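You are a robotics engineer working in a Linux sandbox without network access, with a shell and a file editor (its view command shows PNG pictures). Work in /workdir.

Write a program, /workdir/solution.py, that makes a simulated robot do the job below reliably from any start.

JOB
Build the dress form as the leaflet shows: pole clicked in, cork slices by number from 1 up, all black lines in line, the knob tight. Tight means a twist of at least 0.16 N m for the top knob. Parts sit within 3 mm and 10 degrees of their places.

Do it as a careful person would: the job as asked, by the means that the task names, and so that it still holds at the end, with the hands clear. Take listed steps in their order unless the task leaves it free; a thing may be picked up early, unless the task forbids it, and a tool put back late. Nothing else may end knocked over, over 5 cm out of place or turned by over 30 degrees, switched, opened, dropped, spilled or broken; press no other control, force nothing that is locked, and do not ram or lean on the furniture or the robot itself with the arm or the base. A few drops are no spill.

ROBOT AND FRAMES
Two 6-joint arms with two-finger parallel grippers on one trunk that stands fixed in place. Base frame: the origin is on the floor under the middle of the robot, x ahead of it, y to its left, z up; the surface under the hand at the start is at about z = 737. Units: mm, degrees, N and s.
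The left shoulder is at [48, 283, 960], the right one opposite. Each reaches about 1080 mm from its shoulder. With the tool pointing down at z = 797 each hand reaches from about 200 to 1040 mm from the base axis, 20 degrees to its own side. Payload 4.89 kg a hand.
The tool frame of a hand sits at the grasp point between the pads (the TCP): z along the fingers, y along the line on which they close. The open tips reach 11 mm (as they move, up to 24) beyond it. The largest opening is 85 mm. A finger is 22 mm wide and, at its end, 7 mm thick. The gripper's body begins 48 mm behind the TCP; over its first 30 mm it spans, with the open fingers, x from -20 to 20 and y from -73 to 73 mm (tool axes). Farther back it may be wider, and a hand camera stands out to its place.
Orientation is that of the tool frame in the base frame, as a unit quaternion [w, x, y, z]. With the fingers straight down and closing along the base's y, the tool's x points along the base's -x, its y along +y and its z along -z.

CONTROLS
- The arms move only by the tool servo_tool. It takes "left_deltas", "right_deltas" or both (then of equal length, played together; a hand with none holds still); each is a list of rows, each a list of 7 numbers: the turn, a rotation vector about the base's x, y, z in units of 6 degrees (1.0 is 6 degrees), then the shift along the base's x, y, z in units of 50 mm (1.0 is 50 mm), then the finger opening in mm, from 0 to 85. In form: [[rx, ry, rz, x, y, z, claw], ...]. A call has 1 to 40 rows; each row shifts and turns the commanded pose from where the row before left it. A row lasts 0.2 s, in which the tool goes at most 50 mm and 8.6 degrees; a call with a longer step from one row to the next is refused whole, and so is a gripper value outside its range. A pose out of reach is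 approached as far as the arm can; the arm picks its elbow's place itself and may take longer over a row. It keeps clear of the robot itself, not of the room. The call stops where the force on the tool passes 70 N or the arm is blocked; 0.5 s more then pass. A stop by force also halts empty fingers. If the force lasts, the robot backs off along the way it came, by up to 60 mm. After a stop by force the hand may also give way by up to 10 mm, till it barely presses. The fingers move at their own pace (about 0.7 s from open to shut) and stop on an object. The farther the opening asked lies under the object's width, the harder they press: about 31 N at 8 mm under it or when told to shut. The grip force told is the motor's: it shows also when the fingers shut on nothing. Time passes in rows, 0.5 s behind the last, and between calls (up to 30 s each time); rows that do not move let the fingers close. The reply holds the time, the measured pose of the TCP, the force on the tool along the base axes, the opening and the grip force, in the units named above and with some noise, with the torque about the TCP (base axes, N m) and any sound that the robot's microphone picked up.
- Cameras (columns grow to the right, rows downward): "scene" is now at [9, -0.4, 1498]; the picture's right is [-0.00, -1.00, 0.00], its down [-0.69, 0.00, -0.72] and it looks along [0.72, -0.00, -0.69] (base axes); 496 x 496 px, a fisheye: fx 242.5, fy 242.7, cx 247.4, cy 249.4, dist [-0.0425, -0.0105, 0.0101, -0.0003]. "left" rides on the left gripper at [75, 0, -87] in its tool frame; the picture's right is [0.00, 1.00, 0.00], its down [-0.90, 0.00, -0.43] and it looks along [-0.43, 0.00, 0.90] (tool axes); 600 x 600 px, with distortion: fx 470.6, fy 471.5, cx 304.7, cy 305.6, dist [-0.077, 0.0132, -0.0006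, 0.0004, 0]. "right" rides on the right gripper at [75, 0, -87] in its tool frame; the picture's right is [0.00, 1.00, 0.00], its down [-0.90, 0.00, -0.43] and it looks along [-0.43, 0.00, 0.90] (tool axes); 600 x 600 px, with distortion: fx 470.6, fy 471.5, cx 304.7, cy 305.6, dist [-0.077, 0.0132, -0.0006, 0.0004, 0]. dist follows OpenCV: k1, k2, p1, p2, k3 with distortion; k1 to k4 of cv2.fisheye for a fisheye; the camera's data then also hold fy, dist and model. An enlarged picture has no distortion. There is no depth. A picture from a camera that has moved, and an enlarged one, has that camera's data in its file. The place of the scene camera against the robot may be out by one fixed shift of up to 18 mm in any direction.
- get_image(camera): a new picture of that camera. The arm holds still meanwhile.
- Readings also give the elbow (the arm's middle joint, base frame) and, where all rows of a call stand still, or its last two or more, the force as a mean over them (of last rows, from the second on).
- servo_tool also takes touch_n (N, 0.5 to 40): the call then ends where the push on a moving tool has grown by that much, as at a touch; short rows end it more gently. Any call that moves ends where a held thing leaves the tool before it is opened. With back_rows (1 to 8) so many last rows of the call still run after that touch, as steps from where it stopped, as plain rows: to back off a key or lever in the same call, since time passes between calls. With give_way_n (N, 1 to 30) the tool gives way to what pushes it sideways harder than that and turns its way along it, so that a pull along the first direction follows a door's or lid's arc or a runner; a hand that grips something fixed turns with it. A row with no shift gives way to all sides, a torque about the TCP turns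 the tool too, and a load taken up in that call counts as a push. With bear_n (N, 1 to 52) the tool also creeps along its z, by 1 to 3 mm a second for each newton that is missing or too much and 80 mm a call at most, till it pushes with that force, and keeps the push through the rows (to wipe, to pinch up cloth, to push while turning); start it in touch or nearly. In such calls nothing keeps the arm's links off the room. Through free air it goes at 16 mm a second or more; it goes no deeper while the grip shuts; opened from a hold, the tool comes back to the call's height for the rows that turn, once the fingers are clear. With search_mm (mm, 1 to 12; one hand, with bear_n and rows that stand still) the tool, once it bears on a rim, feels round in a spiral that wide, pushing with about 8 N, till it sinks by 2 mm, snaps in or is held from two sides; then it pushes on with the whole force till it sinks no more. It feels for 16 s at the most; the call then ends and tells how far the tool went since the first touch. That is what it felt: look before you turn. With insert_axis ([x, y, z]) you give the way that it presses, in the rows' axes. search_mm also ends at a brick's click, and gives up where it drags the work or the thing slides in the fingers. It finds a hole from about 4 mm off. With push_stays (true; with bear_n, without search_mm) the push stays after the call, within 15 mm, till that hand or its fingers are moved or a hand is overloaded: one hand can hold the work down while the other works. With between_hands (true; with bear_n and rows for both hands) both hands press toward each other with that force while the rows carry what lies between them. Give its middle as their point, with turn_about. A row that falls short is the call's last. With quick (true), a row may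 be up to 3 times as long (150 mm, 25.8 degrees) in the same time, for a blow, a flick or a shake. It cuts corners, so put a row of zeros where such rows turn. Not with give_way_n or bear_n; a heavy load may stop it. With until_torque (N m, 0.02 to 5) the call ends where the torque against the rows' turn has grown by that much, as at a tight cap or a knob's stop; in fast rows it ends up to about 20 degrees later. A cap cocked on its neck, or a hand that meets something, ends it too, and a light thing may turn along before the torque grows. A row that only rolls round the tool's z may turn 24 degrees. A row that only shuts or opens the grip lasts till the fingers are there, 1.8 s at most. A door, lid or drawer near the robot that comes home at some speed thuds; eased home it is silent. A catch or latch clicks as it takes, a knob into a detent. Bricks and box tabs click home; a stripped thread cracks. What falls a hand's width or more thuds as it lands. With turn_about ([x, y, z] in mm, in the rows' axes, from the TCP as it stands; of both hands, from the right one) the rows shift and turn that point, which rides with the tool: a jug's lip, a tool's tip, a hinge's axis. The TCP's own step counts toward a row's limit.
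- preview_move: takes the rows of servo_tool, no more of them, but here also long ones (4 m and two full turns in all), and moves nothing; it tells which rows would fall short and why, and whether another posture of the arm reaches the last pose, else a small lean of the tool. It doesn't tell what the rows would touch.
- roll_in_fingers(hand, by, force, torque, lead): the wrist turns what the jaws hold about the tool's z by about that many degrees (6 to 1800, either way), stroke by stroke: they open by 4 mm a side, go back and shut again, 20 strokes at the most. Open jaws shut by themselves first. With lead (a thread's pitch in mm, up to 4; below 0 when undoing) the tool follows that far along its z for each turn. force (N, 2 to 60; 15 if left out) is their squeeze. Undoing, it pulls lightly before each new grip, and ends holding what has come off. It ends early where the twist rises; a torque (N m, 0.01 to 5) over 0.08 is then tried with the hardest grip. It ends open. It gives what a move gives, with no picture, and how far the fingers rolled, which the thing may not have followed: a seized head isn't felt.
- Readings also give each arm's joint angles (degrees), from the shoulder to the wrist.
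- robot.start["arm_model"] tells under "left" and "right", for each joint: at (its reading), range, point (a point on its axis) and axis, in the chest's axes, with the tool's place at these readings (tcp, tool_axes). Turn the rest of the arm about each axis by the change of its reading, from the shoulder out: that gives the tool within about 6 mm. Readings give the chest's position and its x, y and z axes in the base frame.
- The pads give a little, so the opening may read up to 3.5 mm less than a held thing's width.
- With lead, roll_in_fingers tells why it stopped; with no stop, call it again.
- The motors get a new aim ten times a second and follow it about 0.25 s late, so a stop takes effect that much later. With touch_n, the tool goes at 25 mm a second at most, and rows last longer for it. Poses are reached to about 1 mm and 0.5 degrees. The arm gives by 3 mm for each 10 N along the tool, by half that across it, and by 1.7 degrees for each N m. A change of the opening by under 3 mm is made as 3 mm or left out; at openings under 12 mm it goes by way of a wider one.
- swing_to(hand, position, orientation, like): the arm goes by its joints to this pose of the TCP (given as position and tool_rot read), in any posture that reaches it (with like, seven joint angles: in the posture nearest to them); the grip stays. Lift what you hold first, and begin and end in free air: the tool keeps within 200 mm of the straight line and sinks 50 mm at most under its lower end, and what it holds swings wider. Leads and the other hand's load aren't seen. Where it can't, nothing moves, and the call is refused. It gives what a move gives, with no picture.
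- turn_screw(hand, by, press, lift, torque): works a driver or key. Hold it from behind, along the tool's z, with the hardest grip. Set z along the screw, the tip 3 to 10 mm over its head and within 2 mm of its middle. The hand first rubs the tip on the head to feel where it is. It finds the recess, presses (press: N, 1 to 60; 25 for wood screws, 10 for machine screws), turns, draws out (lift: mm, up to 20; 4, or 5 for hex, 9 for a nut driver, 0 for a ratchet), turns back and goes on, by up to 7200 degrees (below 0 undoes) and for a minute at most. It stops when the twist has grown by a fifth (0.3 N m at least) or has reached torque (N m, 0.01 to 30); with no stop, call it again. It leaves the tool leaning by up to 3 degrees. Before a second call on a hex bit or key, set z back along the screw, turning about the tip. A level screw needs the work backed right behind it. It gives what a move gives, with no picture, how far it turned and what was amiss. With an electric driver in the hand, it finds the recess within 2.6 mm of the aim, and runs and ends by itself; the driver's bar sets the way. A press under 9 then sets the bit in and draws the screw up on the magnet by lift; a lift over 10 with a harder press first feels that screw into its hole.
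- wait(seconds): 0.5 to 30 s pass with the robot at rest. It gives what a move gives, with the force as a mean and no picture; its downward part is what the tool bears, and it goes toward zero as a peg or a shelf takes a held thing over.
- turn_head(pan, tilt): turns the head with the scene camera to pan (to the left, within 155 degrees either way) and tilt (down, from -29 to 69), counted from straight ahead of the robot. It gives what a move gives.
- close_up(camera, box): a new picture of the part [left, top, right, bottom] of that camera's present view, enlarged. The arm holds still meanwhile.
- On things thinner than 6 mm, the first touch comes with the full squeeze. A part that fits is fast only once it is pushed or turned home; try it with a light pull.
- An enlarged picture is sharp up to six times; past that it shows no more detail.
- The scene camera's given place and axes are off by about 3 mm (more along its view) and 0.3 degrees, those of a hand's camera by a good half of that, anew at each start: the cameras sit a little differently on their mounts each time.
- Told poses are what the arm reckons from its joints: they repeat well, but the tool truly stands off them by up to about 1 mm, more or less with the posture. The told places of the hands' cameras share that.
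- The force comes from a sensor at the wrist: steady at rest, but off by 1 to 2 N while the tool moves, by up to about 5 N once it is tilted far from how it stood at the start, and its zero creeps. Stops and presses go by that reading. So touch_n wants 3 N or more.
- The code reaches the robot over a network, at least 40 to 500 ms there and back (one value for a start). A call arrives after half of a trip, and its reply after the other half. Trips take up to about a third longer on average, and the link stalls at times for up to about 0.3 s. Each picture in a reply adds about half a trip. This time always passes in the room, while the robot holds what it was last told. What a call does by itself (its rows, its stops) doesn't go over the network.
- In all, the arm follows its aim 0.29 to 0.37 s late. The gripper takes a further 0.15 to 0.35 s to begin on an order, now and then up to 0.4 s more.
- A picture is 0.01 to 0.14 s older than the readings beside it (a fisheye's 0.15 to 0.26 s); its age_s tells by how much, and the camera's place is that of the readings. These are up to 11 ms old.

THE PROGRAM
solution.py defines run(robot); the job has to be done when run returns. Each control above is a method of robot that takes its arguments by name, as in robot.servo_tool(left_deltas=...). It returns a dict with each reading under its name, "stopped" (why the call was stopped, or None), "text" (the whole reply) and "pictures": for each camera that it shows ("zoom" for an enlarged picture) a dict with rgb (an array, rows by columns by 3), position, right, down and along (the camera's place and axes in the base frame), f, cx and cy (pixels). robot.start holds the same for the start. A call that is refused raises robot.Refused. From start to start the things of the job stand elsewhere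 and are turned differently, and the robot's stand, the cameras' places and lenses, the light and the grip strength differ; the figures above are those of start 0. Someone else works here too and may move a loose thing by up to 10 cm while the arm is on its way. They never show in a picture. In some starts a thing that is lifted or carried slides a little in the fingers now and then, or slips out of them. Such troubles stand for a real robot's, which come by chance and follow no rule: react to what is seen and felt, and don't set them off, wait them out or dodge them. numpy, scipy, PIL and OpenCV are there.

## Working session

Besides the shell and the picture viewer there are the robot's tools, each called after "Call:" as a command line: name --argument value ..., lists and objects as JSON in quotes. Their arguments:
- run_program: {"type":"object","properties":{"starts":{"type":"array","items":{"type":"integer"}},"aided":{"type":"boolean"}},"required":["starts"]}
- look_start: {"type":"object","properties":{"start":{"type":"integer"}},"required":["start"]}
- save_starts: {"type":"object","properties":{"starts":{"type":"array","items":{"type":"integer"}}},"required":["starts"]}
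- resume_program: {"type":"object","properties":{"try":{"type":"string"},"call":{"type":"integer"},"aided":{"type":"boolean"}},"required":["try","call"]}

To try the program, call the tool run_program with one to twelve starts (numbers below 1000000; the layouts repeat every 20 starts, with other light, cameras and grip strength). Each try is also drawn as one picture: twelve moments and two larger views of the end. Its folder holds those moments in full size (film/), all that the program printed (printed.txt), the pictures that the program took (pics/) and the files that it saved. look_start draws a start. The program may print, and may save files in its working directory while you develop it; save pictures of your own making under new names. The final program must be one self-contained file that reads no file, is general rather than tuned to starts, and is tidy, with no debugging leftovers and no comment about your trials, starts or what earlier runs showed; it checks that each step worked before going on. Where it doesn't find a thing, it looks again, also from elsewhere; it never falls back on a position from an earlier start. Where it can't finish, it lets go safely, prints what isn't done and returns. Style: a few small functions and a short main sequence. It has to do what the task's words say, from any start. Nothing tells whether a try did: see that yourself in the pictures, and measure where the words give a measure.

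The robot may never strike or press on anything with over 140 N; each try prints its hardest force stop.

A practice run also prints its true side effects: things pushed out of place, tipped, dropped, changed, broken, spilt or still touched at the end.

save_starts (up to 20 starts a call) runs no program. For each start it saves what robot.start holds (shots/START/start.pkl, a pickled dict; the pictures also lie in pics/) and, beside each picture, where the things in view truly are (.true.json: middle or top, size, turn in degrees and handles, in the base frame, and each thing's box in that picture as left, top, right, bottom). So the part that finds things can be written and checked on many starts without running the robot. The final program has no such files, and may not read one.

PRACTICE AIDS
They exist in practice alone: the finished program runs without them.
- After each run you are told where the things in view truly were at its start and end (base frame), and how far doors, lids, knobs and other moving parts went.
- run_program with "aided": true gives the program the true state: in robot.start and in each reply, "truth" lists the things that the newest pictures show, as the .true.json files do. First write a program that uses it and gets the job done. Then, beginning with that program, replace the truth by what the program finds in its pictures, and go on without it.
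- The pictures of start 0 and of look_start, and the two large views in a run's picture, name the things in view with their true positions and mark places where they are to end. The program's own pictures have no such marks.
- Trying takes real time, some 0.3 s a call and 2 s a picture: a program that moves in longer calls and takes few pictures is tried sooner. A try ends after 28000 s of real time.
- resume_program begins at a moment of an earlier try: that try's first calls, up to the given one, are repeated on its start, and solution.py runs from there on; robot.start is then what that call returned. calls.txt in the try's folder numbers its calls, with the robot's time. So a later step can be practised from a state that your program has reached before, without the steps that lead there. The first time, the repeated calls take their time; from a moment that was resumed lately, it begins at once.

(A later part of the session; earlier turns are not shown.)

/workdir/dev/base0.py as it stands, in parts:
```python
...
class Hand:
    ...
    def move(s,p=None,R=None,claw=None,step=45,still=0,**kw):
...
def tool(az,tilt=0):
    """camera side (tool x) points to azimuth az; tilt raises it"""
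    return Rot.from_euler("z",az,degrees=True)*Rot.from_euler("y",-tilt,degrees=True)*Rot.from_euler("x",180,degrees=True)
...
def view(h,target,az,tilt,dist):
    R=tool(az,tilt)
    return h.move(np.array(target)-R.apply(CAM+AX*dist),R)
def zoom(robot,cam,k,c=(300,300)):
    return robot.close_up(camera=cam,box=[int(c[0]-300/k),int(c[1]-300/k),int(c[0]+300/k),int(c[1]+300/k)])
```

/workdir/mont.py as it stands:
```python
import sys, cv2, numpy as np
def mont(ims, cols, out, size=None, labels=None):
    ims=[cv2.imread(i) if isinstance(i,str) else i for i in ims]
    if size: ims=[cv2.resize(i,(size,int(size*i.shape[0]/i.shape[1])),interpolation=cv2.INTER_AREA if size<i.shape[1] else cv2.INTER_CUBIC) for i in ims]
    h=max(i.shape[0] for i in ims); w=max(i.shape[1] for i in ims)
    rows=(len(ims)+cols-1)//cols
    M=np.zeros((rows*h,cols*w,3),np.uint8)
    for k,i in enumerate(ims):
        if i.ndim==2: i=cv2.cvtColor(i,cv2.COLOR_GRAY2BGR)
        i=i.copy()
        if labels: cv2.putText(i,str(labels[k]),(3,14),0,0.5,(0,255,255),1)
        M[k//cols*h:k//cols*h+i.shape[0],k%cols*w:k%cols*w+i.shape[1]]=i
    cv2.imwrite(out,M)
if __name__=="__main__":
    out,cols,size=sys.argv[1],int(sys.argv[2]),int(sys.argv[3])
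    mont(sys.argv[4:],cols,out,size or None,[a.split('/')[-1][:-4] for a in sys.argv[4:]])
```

View /workdir/pics/m.png

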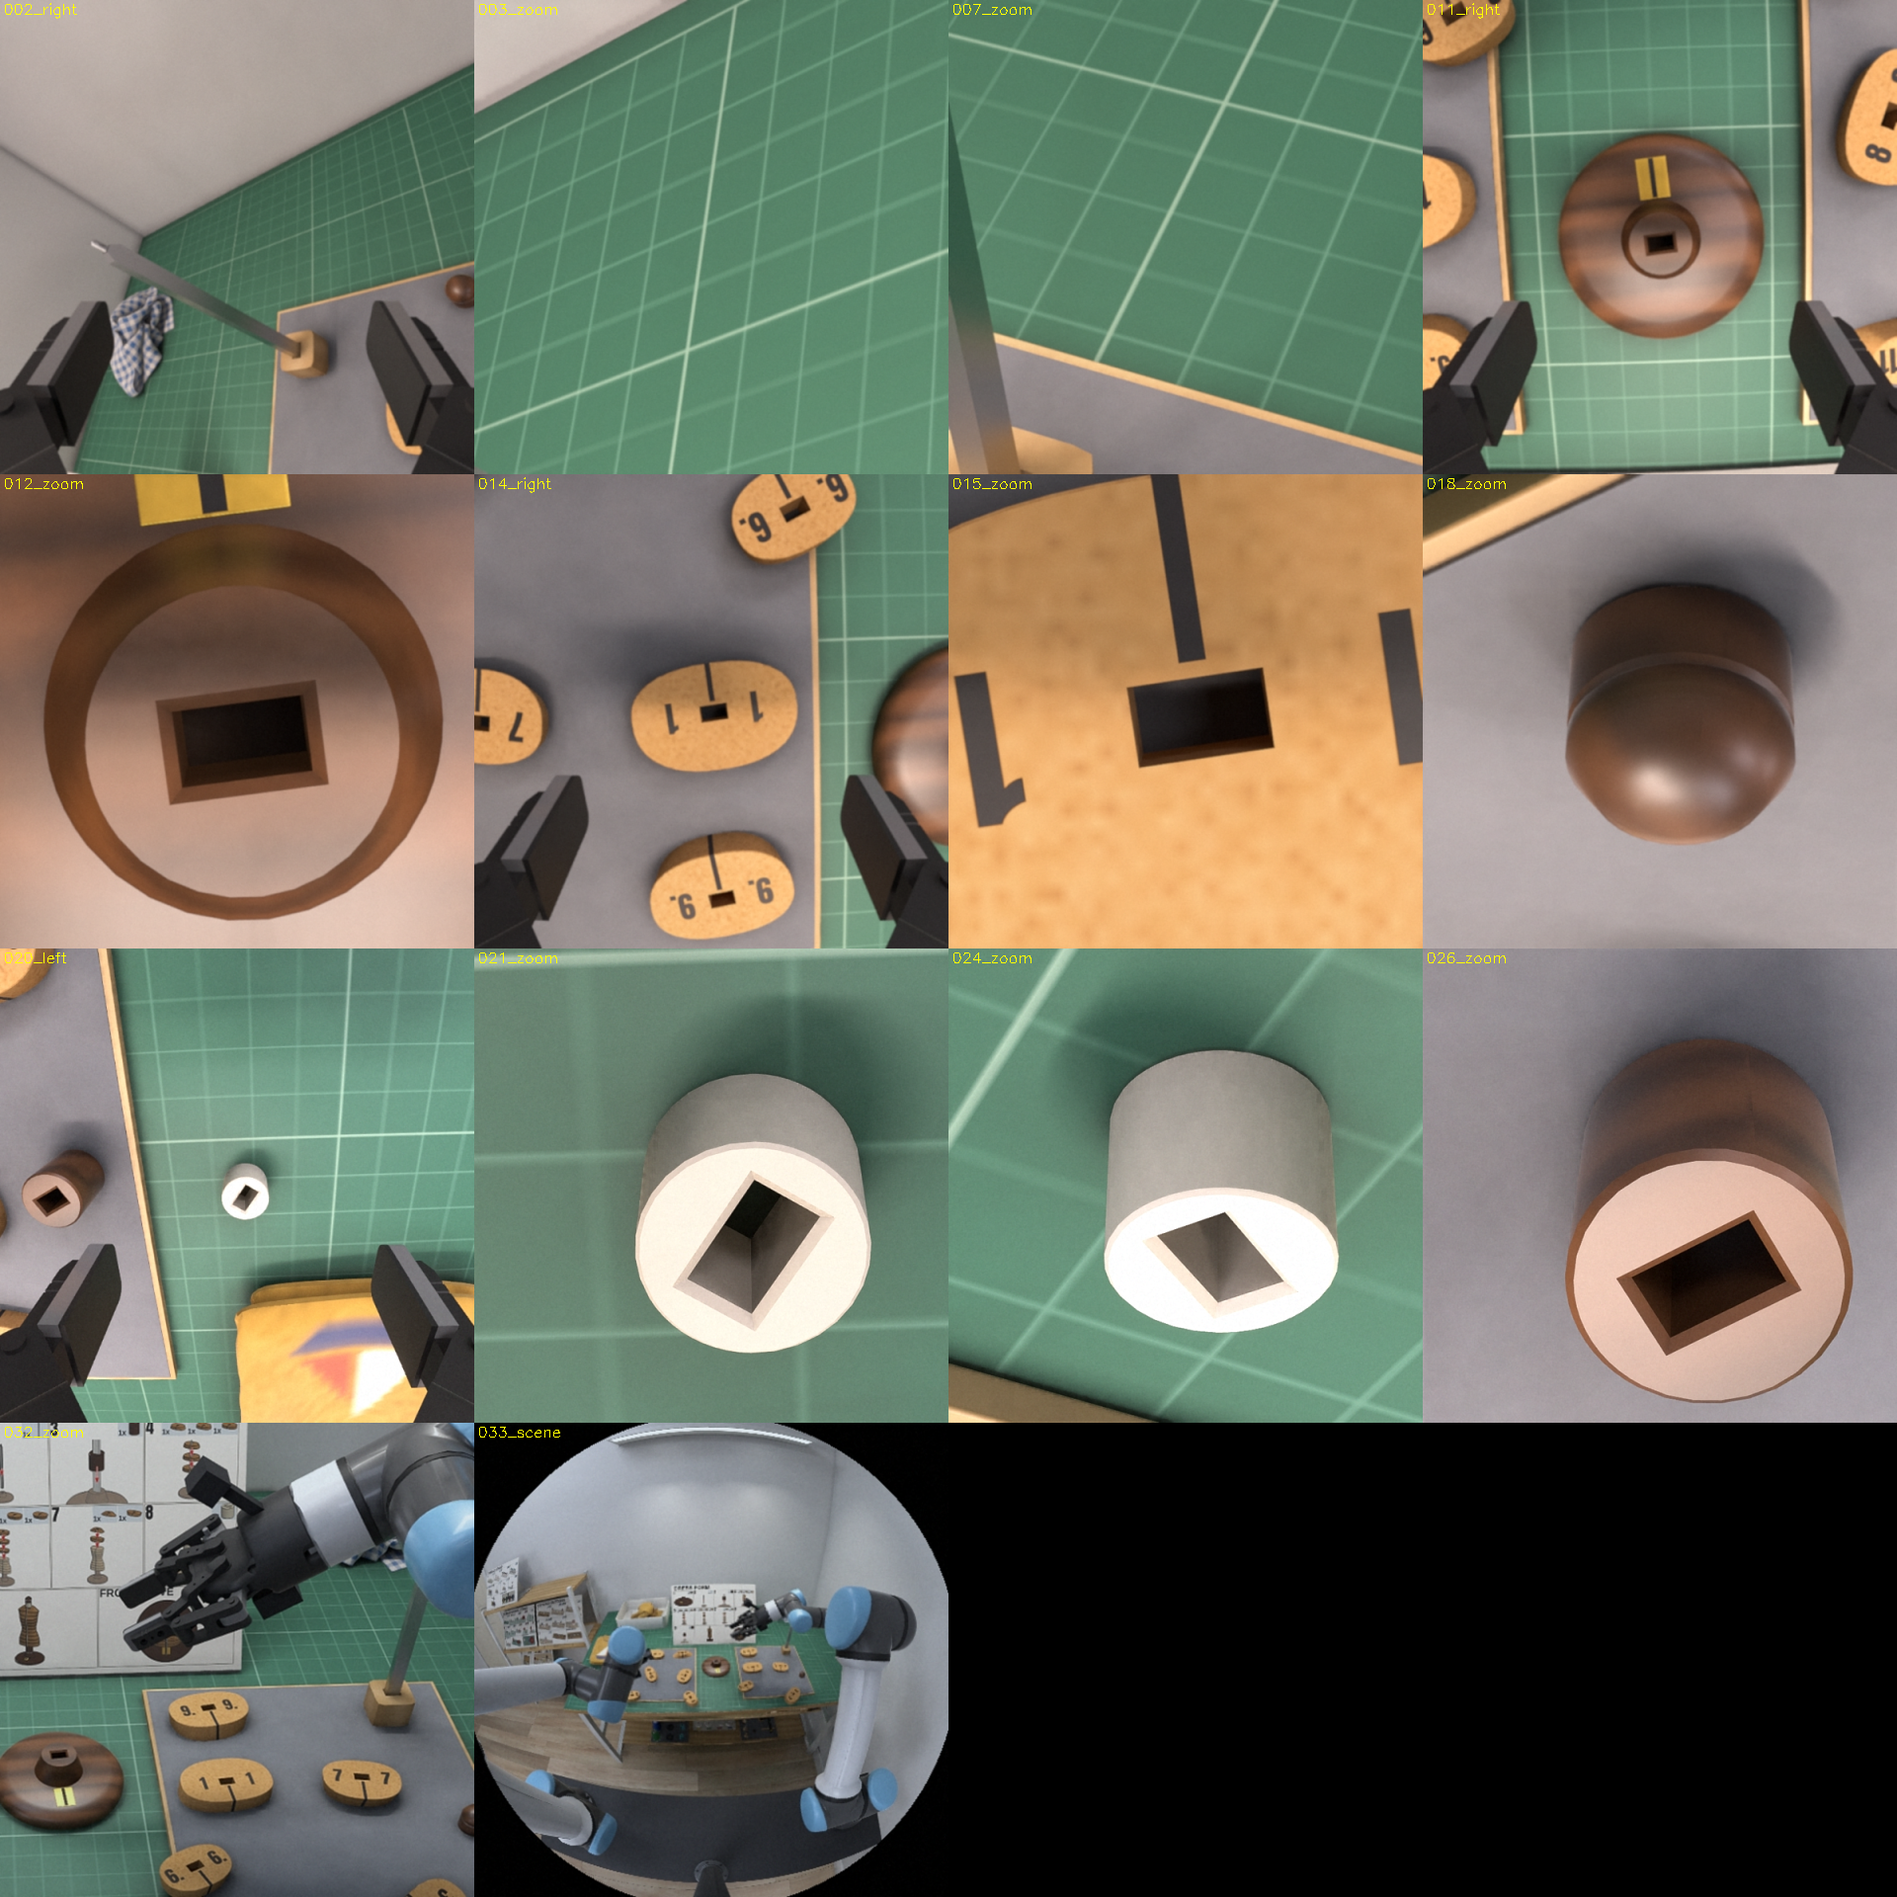

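```bash
cd /workdir; cat dev/base0.py - > solution.py <<'EOF'
def run(robot):
    T=robot.start["truth"]
    g=lambda n:[np.array(t["centre"]) for t in T if n in t["name"]]
    L,R=Hand(robot,"left"),Hand(robot,"right")
    pole=g("pole")[0]
    R.move([600,-377,1100],tool(180,-30))
    r=view(R,pole+[0,0,115],180,-62,220); print(r["text"]); robot.get_image(camera="right"); zoom(robot,"right",4)
    r=view(R,pole+[0,0,115],-150,-62,220);  zoom(robot,"right",4)
    r=view(R,pole+[0,0,115],-120,-55,220);
    r=view(R,pole+[0,0,115],-88,-45,220); print(r["text"]); zoom(robot,"right",4)
    R.move(R.p+[0,0,100])
    # side view of the gripper for the scene camera
    a=np.array([600,-100,1050.])-[9,0,1498]; a/=np.linalg.norm(a)
    z=np.array([0,1,0.]); z-=a*(a@z); z/=np.linalg.norm(z)
    y=a; x=np.cross(y,z)
    R.move([600,-200,1100],tool(180,0))
    R.move([600,-100,1050],tool(90,30))
    r=R.move([600,0,1050],Rot.from_matrix(np.c_[x,y,z]),55); print(r["text"])
    for c in (85,55,28,0):
        R.move(claw=c); print(R.p,R.R.as_quat())
        robot.close_up(camera="scene",box=[230,175,320,265])
    robot.get_image(camera="scene")
    print(robot.preview_move(right_deltas=[[0,0,0,20,0,0,50]]))
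EOF
```

```text
(no output)
```

Call:
run_program --starts '[0]' --aided true

```text
start 0: the program ran to its end; ended at 29 s after 23 calls; force stops 0; side effects: none; picture: runs/004_start0/film.png
truly, at the start (base frame, mm): form foot middle [753.0, -29.0, 757.0], turned -82.0 degrees; wooden collar middle [685.0, 342.0, 765.0], turned -61.0 degrees; cork slice middle [732.0, -191.0, 755.0], turned -82.0 degrees; cork slice middle [823.0, 260.0, 755.0], turned -96.0 degrees; cork slice middle [569.0, -346.0, 754.0], turned 132.0 degrees; cork slice middle [564.0, 75.0, 755.0], turned -148.0 degrees; cork slice middle [568.0, 318.0, 755.0], turned 106.0 degrees; cork slice middle [621.0, -149.0, 755.0], turned -62.0 degrees; cork slice middle [731.0, -323.0, 755.0], turned -96.0 degrees; cork slice middle [682.0, 109.0, 755.0], turned 162.0 degrees; cork slice middle [832.0, -188.0, 755.0], turned -78.0 degrees; cork slice middle [692.0, 258.0, 755.0], turned 25.0 degrees; cork slice middle [825.0, 129.0, 755.0], turned -82.0 degrees; neck piece middle [695.0, 442.0, 748.0], turned -31.0 degrees; flat pole middle [847.0, -377.0, 881.0], turned -88.0 degrees; top knob middle [683.0, -419.0, 759.0], turned -88.0 degrees
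truly, at the end (base frame, mm): form foot middle [753.0, -29.0, 757.0], turned -82.0 degrees; wooden collar middle [685.0, 342.0, 765.0], turned -61.0 degrees; cork slice middle [732.0, -191.0, 755.0], turned -82.0 degrees; cork slice middle [823.0, 260.0, 755.0], turned -96.0 degrees; cork slice middle [569.0, -346.0, 754.0], turned 132.0 degrees; cork slice middle [564.0, 75.0, 755.0], turned -148.0 degrees; cork slice middle [568.0, 318.0, 755.0], turned 106.0 degrees; cork slice middle [621.0, -149.0, 755.0], turned -62.0 degrees; cork slice middle [731.0, -323.0, 755.0], turned -96.0 degrees; cork slice middle [682.0, 109.0, 755.0], turned 162.0 degrees; cork slice middle [832.0, -188.0, 755.0], turned -78.0 degrees; cork slice middle [692.0, 258.0, 755.0], turned 25.0 degrees; cork slice middle [825.0, 129.0, 755.0], turned -82.0 degrees; neck piece middle [695.0, 442.0, 748.0], turned -31.0 degrees; slice board middle [714.0, 220.0, 742.0], turned -88.0 degrees; pole board middle [733.0, -289.0, 757.0], turned -88.0 degrees
 posture reaches the last pose from here)', 'right hand would fall short': 'row 1 (row 1: joint 3 at its end (1 is at the shoulder); short by 639.0 mm and 0.0 degrees; no clear posture reaches the last pose from here)', 'truth': [{'name': 'form foot', 'centre': [753.0, -29.0, 757.0], 'size': [130.0, 130.0, 40.0], 'yaw': -82.0, 'tilt': 0, 'foot_top_z': [737.0, 777.0]}, {'name': 'wooden collar', 'centre': [685.0, 342.0, 765.0], 'size': [32.0, 31.0, 36.0], 'yaw': -61.0, 'tilt': 0, 'foot_top_z': [747.0, 783.0]}, {'name': 'cork slice', 'centre': [732.0, -191.0, 755.0], 'size': [92.0, 58.0, 16.0], 'yaw': -82.0, 'tilt': 0, 'foot_top_z': [747.0, 763.0]}, {'name': 'cork slice', 'centre': [823.0, 260.0, 755.0], 'size': [90.0, 58.0, 16.0], 'yaw': -96.0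, 'tilt': 0, 'foot_top_z': [747.0, 763.0]}, {'name': 'cork slice', 'centre': [569.0, -346.0, 754.0], 'size': [86.0, 56.0, 16.0], 'yaw': 132.0, 'tilt': 14, 'foot_top_z': [734.0, 774.0]}, {'name': 'cork slice', 'centre': [564.0, 75.0, 755.0], 'size': [76.0, 50.0, 16.0], 'yaw': -148.0, 'tilt': 0, 'foot_top_z': [747.0, 763.0]}, {'name': 'cork slice', 'centre': [568.0, 318.0, 755.0], 'size': [65.0, 44.0, 16.0], 'yaw': 106.0, 'tilt': 0, 'foot_top_z': [747.0, 763.0]}, {'name': 'cork slice', 'centre': [621.0, -149.0, 755.0], 'size': [68.0, 46.0, 16.0], 'yaw': -62.0, 'tilt': 0, 'foot_top_z': [747.0, 763.0]}, {'name': 'cork slice', 'centre': [731.0, -323.0, 755.0], 'size': [75.0, 53.0, 16.0], 'yaw': -96.0, 'tilt': 0, 'foot_top_z': [747.0, 763.0]}, {'name': 'cork slice', 'centre': [682.0, 109.0, 755.0], 'size': [79.0, 57.0, 16.0], 'yaw': 162.0, 'tilt': 0, 'foot_top_z': [747.0, 763.0]}, {'name': 'cork slice', 'centre': [832.0, -188.0, 755.0], 'size': [84.0, 57.0, 16.0], 'yaw': -78.0, 'tilt': 0, 'foot_top_z': [747.0, 763.0]}, {'name': 'cork slice', 'centre': [692.0, 258.0, 755.0], 'size': [93.0, 52.0, 16.0], 'yaw': 25.0, 'tilt': 0, 'foot_top_z': [747.0, 763.0]}, {'name': 'cork slice', 'centre': [825.0, 129.0, 755.0], 'size': [93.0, 42.0, 16.0], 'yaw': -82.0, 'tilt': 0, 'foot_top_z': [747.0, 763.0]}, {'name': 'neck piece', 'centre': [695.0, 442.0, 748.0], 'size': [27.0, 26.0, 22.0], 'yaw': -31.0, 'tilt': 0, 'foot_top_z': [737.0, 759.0]}, {'name': 'flat pole', 'centre': [847.0, -377.0, 881.0], 'size': [14.0, 8.0, 268.0], 'yaw': -88.0, 'tilt': 1, 'foot_top_z': [747.0, 1015.0]}, {'name': 'slice board', 'centre': [714.0, 220.0, 742.0], 'size': [320.0, 320.0, 10.0], 'yaw': -88.0, 'tilt': 0, 'foot_top_z': [737.0, 747.0]}], 'pictures': {}}
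```

```bash
cd /workdir; d=$(ls -d runs/* | tail -1); grep -v "^left_\|^chest\|^head" $d/printed.txt | cut -c1-1500; python3 mont.py pics/m.png 3 600 $(ls $d/pics/*.png | grep -v 000_)
```

```text
right n 4 t 1.8 p [ 599.9 -377.1 1100.2] err [-0.1 -0.1  0.2] [-0.06 -0.13  0.22] F [-0.1, 1.4, -1.1] w 85.1 None [] real 1.1
right n 4 t 3.5 p [ 739.3 -376.7 1031.5] err [0.1 0.3 0.4] [ 0.06  0.41 -0.1 ] F [-1.1, 2.3, -2.7] w 85.1 None [] real 1.0
clock: 3.5
right_position: [739.3, -376.7, 1031.5]
right_tool_rot: [0.512, 0.001, 0.859, 0.0]
right_ft_force: [-1.1, 2.3, -2.7]
right_wrist_torque: [-0.12, -0.43, -0.32]
right_grip_width: 85.1
right_grip_force: 0.0
right_joint angles: [-11.3, 20.3, 0.0, 119.5, 200.9, 80.1, -5.3]
right_elbow: [205.9, -441.9, 1359.1]
right joints allow a turn about the tool's z of: [180.0, -170.0]
right n 4 t 5.9 p [ 754.1 -431.2 1030.8] err [ 0.5 -0.3 -0.3] [-0.12 -0.08 -0.07] F [-0.3, 1.4, -1.2] w 85.1 None [] real 1.0
right n 4 t 8.3 p [ 794.  -463.5 1041.7] err [-1.6  2.4 -2.3] [ 0.72 -0.31 -1.25] F [-0.2, -0.9, 1.1] w 85.1 stopped in row 4 (right hand): the arm was blocked; the commanded pose is now the measured one [] real 1.2
right n 5 t 9.4 p [ 794.9 -462.2 1041.7] err [-55.3   7.6 -19.4] [ 10.49  -2.58 -32.47] F [-0.8, 0.1, 1.8] w 85.1 stopped in row 2 (right hand): the arm was blocked; the commanded pose is now the measured one [] real 0.7
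clock: 9.4
right_position: [794.9, -462.2, 1041.7]
right_tool_rot: [0.405, -0.438, 0.768, 0.232]
right_ft_force: [-0.8, 0.1, 1.8]
right_wrist_torque: [-0.1, -0.04, -0.15]
right_grip_width: 85.1
right_grip_force: 0.1
right_joint angles: [-30.3, 27.7, 0.0, 86.3, 114.2, 34.3, -89.6]
right_elbow: [233.9, -512.9, 1336.0]
right joints allow a turn about the tool's z of: [260.0, -80.0]
the right forearm leant on something, up to 36 N
stops so far: 2
stopped in row 2 (right hand): the arm was blocked; the commanded pose is now the measured one
right n 3 t 10.9 p [ 794.8 -461.4 1051.3] err [ -0.1   0.8 -90.4] None F [-0.1, -0.2, 1.5] w 85.1 stopped in row 3 (right hand): the arm was blocked; the commanded pose is now the measured one [] real 0.8
right n 10 t 13.8 p [ 599.5 -200.2 1100.6] err [-0.5 -0.2  0.6] [-0.34 -0.23 -0.11] F [0.7, 0.2, 0.8] w 85.1 None [] real 1.8
right n 12 t 17.1 p [ 599.9 -101.1 1050.7] err [-0.1 -1.1  0.7] [ 0.16 -0.31 -0.08] F [-0.1, -0.8, 1.6] w 85.1 None [] real 2.1
right n 9 t 20.1 p [ 600.2   -6.5 1049.4] err [ 0.2 -6.5 -0.6] [-3.23 -1.65  1.78] F [-1.1, -0.8, 3.5] w 55.2 None [] real 1.8
clock: 20.1
right_position: [600.2, -6.5, 1049.4]
right_tool_rot: [-0.571, 0.681, 0.321, 0.327]
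right_ft_force: [-1.1, -0.8, 3.5]
right_wrist_torque: [-0.37, -0.13, -0.17]
right_grip_width: 55.2
right_grip_force: 0.1
right_joint angles: [4.4, 32.7, 0.0, 109.9, 192.2, 11.9, 175.0]
right_elbow: [289.0, -395.1, 1317.0]
right hand out of reach, approached as far as the arm can: row 9 (row 9: joint 6 at its end (1 is at the shoulder); short by 6.0 mm and 4.0 degrees)
right joints allow a turn about the tool's z of: [0.0, -350.0]
stops so far: 3
right n 1 t 21.6 p [ 600.2   -6.6 1049.4] err None None F [-1.2, -0.7, 3.4] w 85.1 None [] real 1.0
[ 600.2   -6.6 1049.4] [ 0.68031778  0.32115001  0.32815328 -0.57126684]
right n 1 t 23.7 p [ 600.2   -6.6 1049.4] err None None F [-1.0, -0.5, 3.3] w 55.2 None [] real 1.0
[ 600.2   -6.6 1049.4] [ 0.68031778  0.32115001  0.32815328 -0.57126684]
right n 1 t 25.6 p [ 600.2   -6.6 1049.4] err None None F [-1.0, -0.8, 3.5] w 28.5 None [] real 0.9
[ 600.2   -6.6 1049.4] [ 0.68031778  0.32115001  0.32815328 -0.57126684]
right n 1 t 27.7 p [ 600.2   -6.6 1049.5] err None None F [-1.3, -0.7, 3.4] w 0.0 None [] real 1.0
[ 600.2   -6.6 1049.5] [ 0.68031778  0.32115001  0.32815328 -0.57126684]
{'stopped': None, 'text': 'right hand would fall short: row 1 (row 1: joint 3 at its end (1 is at the shoulder); short by 639.0 mm and 0.0 degrees; no clear posture reaches the last pose from here)', 'right hand would fall short': 'row 1 (row 1: joint 3 at its end (1 is at the shoulder); short by 639.0 mm and 0.0 degrees; no clear posture reaches the last pose from here)', 'truth': [{'name': 'form foot', 'centre': [753.0, -29.0, 757.0], 'size': [130.0, 130.0, 40.0], 'yaw': -82.0, 'tilt': 0, 'foot_top_z': [737.0, 777.0]}, {'name': 'wooden collar', 'centre': [685.0, 342.0, 765.0], 'size': [32.0, 31.0, 36.0], 'yaw': -61.0, 'tilt': 0, 'foot_top_z': [747.0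, 783.0]}, {'name': 'cork slice', 'centre': [732.0, -191.0, 755.0], 'size': [92.0, 58.0, 16.0], 'yaw': -82.0, 'tilt': 0, 'foot_top_z': [747.0, 763.0]}, {'name': 'cork slice', 'centre': [823.0, 260.0, 755.0], 'size': [90.0, 58.0, 16.0], 'yaw': -96.0, 'tilt': 0, 'foot_top_z': [747.0, 763.0]}, {'name': 'cork slice', 'centre': [569.0, -346.0, 754.0], 'size': [86.0, 56.0, 16.0], 'yaw': 132.0, 'tilt': 14, 'foot_top_z': [734.0, 774.0]}, {'name': 'cork slice', 'centre': [564.0, 75.0, 755.0], 'size': [76.0, 50.0, 16.0], 'yaw': -148.0, 'tilt': 0, 'foot_top_z': [747.0, 763.0]}, {'name': 'cork slice', 'centre': [568.0, 318.0, 755.0], 'size': [65.0, 44.0, 16.0], 'yaw': 106.0, 'tilt': 0, 'foot_top_z': [747.0, 763.0]}, {'name': 'cork slice', 'centre': [621.0, -149.0, 755.0], 'size': [68.0, 46.0, 16.0], 'yaw': -62.0, 'tilt': 0, 'foot_top_z': [74
```

View /workdir/pics/m.png

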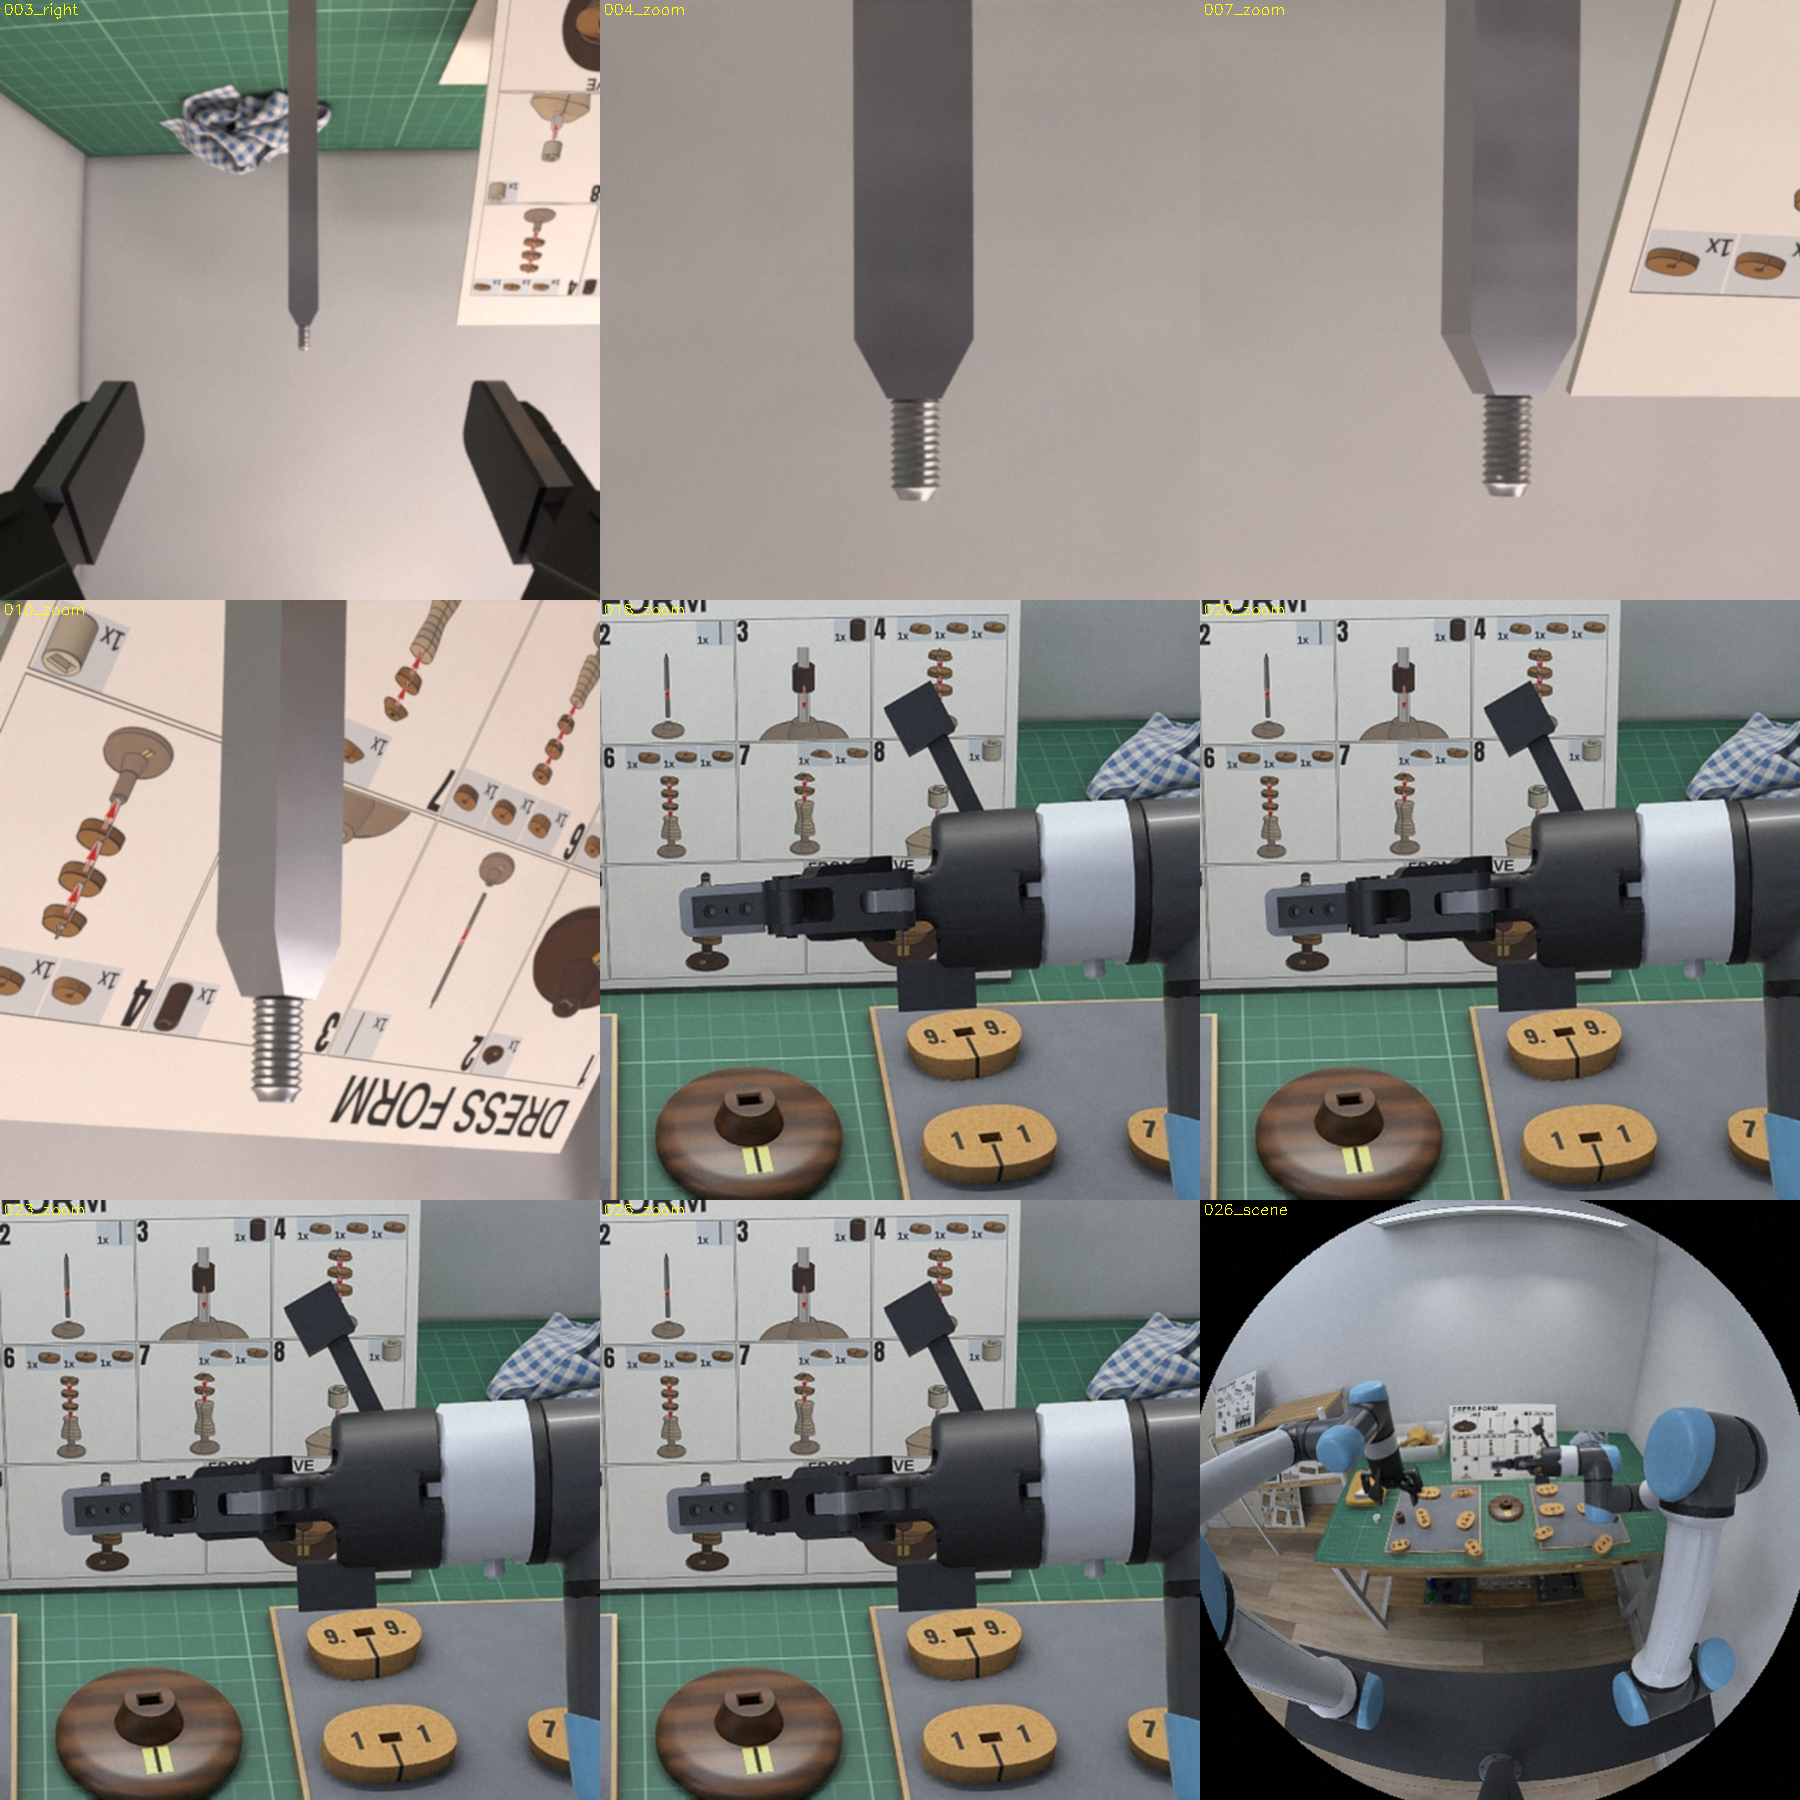

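```bash
cd /workdir; cat > dev/util.py <<'EOF'
import json, cv2, numpy as np, pickle
from scipy.spatial.transform import Rotation as Rot
def load(p):
    d=json.load(open(p.replace(".png",".json"))); d["rgb"]=cv2.imread(p)[...,::-1].copy(); return d
def proj(c,P):
    P=np.asarray(P,float); sh=P.shape[:-1]
    q=(P.reshape(-1,3)-c["position"])@np.array([c["right"],c["down"],c["along"]]).T
    x,y=q[:,0]/q[:,2],q[:,1]/q[:,2]; r2=x*x+y*y
    if c.get("model")=="fisheye":
        k=c["dist"]; r=np.sqrt(r2)+1e-12; t=np.arctan(r); s=t*(1+k[0]*t**2+k[1]*t**4+k[2]*t**6+k[3]*t**8)/r; x,y=x*s,y*s
    elif "dist" in c:
        k1,k2,p1,p2,k3=c["dist"]; s=1+k1*r2+k2*r2**2+k3*r2**3
        x,y=x*s+2*p1*x*y+p2*(r2+2*x*x),y*s+p1*(r2+2*y*y)+2*p2*x*y
    return np.c_[c["f"]*x+c["cx"],c.get("fy",c["f"])*y+c["cy"]].reshape(*sh,2)
def plane(c,o,u,v,us,vs):
    P=np.array(o)+np.array(u)*us[None,:,None]+np.array(v)*vs[:,None,None]
    m=proj(c,P).astype(np.float32)
    return cv2.remap(c["rgb"],m,None,cv2.INTER_LINEAR)
def fk(m,q,chest=(0,0,960)):
    R=Rot.identity(); t=np.zeros(3); pts=[]
    for a,p,ax,qq in zip(m["at"],m["point"],m["axis"],q):
        pts.append(R.apply(p)+t+chest)
        r=Rot.from_rotvec(np.array(ax)*(qq-a),degrees=True)
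        t=t+R.apply(np.array(p)-r.apply(p)); R=R*r
    return np.array(pts),R.apply(m["tcp"])+t+chest
EOF
python3 - <<'EOF'
import sys; sys.path.insert(0,"dev")
from util import *
from mont import mont
R=Rot.from_quat([ 0.68031778,0.32115001,0.32815328,-0.57126684]); p=np.array([600.2,-6.6,1049.4])
ims=[]
for n,off in (("018",0),("020",-35),("023",-21)):
    c=load(f"runs/004_start0/pics/{n}_zoom.png")
    us=np.arange(-50,220,.25); vs=np.arange(-120,80,.25)
    im=plane(c,p+R.apply([0,off,0]),R.apply([0,0,-1]),R.apply([-1,0,0]),us,vs)[...,::-1].copy()
    im=(255*(im/255.)**.6).astype(np.uint8)
    for u in range(-40,220,20): cv2.line(im,((u+50)*4,0),((u+50)*4,800),(0,0,255) if u==0 else (0,200,200),1); cv2.putText(im,str(u),((u+50)*4,790),0,.5,(255,255,255))
    for v in range(-120,80,20): cv2.line(im,(0,(v+120)*4),(1080,(v+120)*4),(0,0,255) if v==0 else (0,200,200),1); cv2.putText(im,str(-v),(0,(v+120)*4),0,.5,(0,0,255))
    ims.append(im)
c=load("runs/004_start0/pics/026_scene.png")
im=plane(c,[0,0,737],[0,-1,0],[-1,0,0],np.arange(-1080,1080,2.),np.arange(-1700,-100,2.))[...,::-1].copy()
for y in range(-1000,1001,200): cv2.line(im,((1080-y)//2,0),((1080-y)//2,800),(0,200,200)); cv2.putText(im,str(y),((1080-y)//2,790),0,.5,(255,255,255))
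for x in range(200,1700,200): cv2.line(im,(0,(1700-x)//2),(1080,(1700-x)//2),(0,200,200)); cv2.putText(im,str(x),(0,(1700-x)//2),0,.5,(255,255,255))
ims.append(im)
mont(ims,2,"pics/m.png")
s=pickle.load(open("shots/0/start.pkl","rb"))
print(fk(s["arm_model"]["right"],[-30.3, 27.7, 0.0, 86.3, 114.2, 34.3, -89.6]))
for k in range(20):
    s=pickle.load(open(f"shots/{k}/start.pkl","rb"))
    print(k,s["left_position"],s["right_position"],s["head pan, tilt"],s["chest position"],s["pictures"]["scene"]["position"],s["pictures"]["scene"]["f"],s["pictures"]["scene"]["rgb"].shape,s["pictures"]["left"]["f"],(np.array(s["pictures"]["left"]["position"])-s["left_position"]).round(1),s["pictures"]["left"]["along"])
EOF
```

```text
(array([[  60.        , -420.        ,  960.        ],
       [ 129.59044375, -300.81501714,  960.        ],
       [ 129.59044375, -300.81501714,  960.        ],
       [ 234.09053252, -513.62435271, 1336.26567495],
       [ 543.26013047, -694.29807897, 1176.86396748],
       [ 607.37059707, -584.63884282, 1176.86410693],
       [ 735.56513651, -563.86176099, 1120.83623058]]), array([ 794.98512517, -462.60777667, 1040.77802921]))
0 [503.9, 245.8, 1018.4] [636.1, -215.1, 1032.4] [-0.3, 44.0] [-0.1, -0.2, 960.0] [ 9.000e+00 -4.000e-01  1.498e+03] 242.5 (496, 496, 3) 470.6 [-75.6  -1.8  86. ] [ 4.304e-01  1.000e-04 -9.026e-01]
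1 [517.8, 212.6, 1067.0] [638.8, -339.1, 1095.6] [-1.2, 57.9] [0.1, -0.0, 959.8] [  -7.4   -1.6 1476.9] 242.5 (496, 496, 3) 470.6 [-75.2  -1.7  86.2] [ 0.4287  0.0029 -0.9035]
2 [503.5, 246.7, 1086.0] [529.6, -183.6, 1092.0] [-2.9, 45.3] [0.1, -0.0, 960.0] [   7.6   -4.8 1495.8] 242.5 (496, 496, 3) 470.6 [-75.6  -1.5  86.5] [ 4.313e-01 -7.000e-04 -9.022e-01]
3 [568.6, 305.4, 1045.0] [608.8, -282.1, 986.6] [1.8, 30.0] [0.0, -0.1, 960.2] [  20.     3.4 1522.7] 242.5 (496, 496, 3) 470.6 [-75.7  -1.7  86.4] [ 0.4305 -0.0015 -0.9026]
4 [670.1, 339.3, 981.6] [545.3, -129.4, 1067.2] [-5.0, 44.9] [-0.0, -0.1, 960.0] [   7.7   -8.1 1496.4] 242.5 (496, 496, 3) 470.6 [-75.8  -1.2  86.4] [ 4.290e-01 -9.000e-04 -9.033e-01]
5 [575.4, 359.1, 1082.5] [552.0, -96.6, 1047.9] [2.2, 40.2] [0.0, -0.1, 960.0] [  12.6    3.8 1504.4] 242.5 (496, 496, 3) 470.6 [-75.5  -1.5  86.3] [ 0.4319 -0.0015 -0.9019]
6 [634.3, 443.8, 1062.7] [544.1, -133.7, 1026.1] [4.5, 43.4] [-0.1, 0.1, 960.1] [   9.3    7.5 1498.9] 242.5 (496, 496, 3) 470.6 [-75.7  -1.9  86.2] [ 0.4305  0.0011 -0.9026]
7 [662.3, 229.4, 1052.1] [629.3, -240.6, 1001.9] [-9.7, 57.6] [0.1, -0.1, 960.0] [  -8.2  -13.3 1477.1] 242.5 (496, 496, 3) 470.6 [-75.7  -1.8  86. ] [ 4.315e-01  9.000e-04 -9.021e-01]
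8 [729.9, 334.6, 989.8] [584.6, -272.3, 1070.2] [-4.8, 41.3] [0.2, -0.1, 960.2] [  11.3   -8.1 1502.5] 242.5 (496, 496, 3) 470.6 [-75.6  -1.2  85.9] [ 4.294e-01 -5.000e-04 -9.031e-01]
9 [674.0, 377.1, 1007.2] [546.4, -124.8, 1019.0] [13.5, 40.3] [-0.3, 0.1, 959.8] [   9.8   23.  1504.3] 242.5 (496, 496, 3) 470.6 [-75.2  -1.6  86.2] [ 0.4294  0.001  -0.9031]
10 [652.7, 270.3, 1085.0] [527.8, -190.1, 1077.6] [5.9, 59.8] [-0.0, 0.1, 960.2] [ -10.5    7.7 1474.2] 242.5 (496, 496, 3) 470.6 [-75.5  -1.8  86. ] [ 0.4288  0.0013 -0.9034]
11 [630.1, 491.6, 1070.9] [539.9, -150.6, 1027.0] [-4.4, 25.5] [-0.0, -0.0, 960.0] [  22.    -8.4 1531.2] 242.5 (496, 496, 3) 470.6 [-75.4  -1.5  86.4] [ 4.309e-01 -6.000e-04 -9.024e-01]
12 [518.4, 392.9, 1005.4] [560.3, -19.5, 1002.7] [14.9, 47.7] [0.2, 0.1, 960.1] [   2.1   23.4 1492. ] 242.5 (496, 496, 3) 470.6 [-75.5  -1.6  86.6] [ 0.4306 -0.0012 -0.9025]
13 [598.5, 399.2, 995.5] [548.1, -118.6, 1074.1] [5.0, 42.2] [-0.1, -0.2, 959.9] [  10.4    8.4 1500.9] 242.5 (496, 496, 3) 470.6 [-75.4  -1.5  86.3] [ 0.4299 -0.0031 -0.9028]
14 [671.5, 409.4, 999.4] [554.4, -81.8, 1086.6] [4.6, 58.5] [0.1, 0.0, 960.0] [  -8.5    6.3 1476. ] 242.5 (496, 496, 3) 470.6 [-75.7  -1.4  86.4] [ 0.4315  0.0015 -0.9021]
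15 [542.3, 302.3, 1001.9] [677.1, -208.2, 1006.3] [8.8, 41.1] [-0.0, -0.1, 959.9] [  10.7   15.  1502.9] 242.5 (496, 496, 3) 470.6 [-75.3  -1.6  86.4] [ 0.4278  0.001  -0.9039]
16 [581.0, 388.0, 1052.7] [640.6, -167.6, 982.6] [4.6, 40.1] [0.1, 0.1, 960.0] [  12.4    7.8 1504.6] 242.5 (496, 496, 3) 470.6 [-75.7  -1.4  86.1] [ 0.4305 -0.     -0.9026]
17 [555.8, 359.8, 1001.7] [546.5, -122.7, 976.3] [2.6, 40.4] [-0.2, 0.0, 960.1] [  12.3    4.5 1504. ] 242.5 (496, 496, 3) 470.6 [-75.8  -1.6  86.2] [ 0.4313 -0.0013 -0.9022]
18 [593.5, 426.3, 1077.0] [642.1, -122.1, 988.5] [12.3, 56.9] [0.1, 0.2, 959.9] [  -7.9   17.  1478.3] 242.5 (496, 496, 3) 470.6 [-75.5  -1.6  86.2] [ 0.4312 -0.0011 -0.9023]
19 [526.6, 407.6, 1070.2] [560.1, -5.4, 1016.9] [9.5, 45.8] [-0.0, 0.0, 959.9] [   6.    15.3 1495. ] 242.5 (496, 496, 3) 470.6 [-75.5  -1.5  86. ] [ 4.312e-01 -2.000e-04 -9.022e-01]
```

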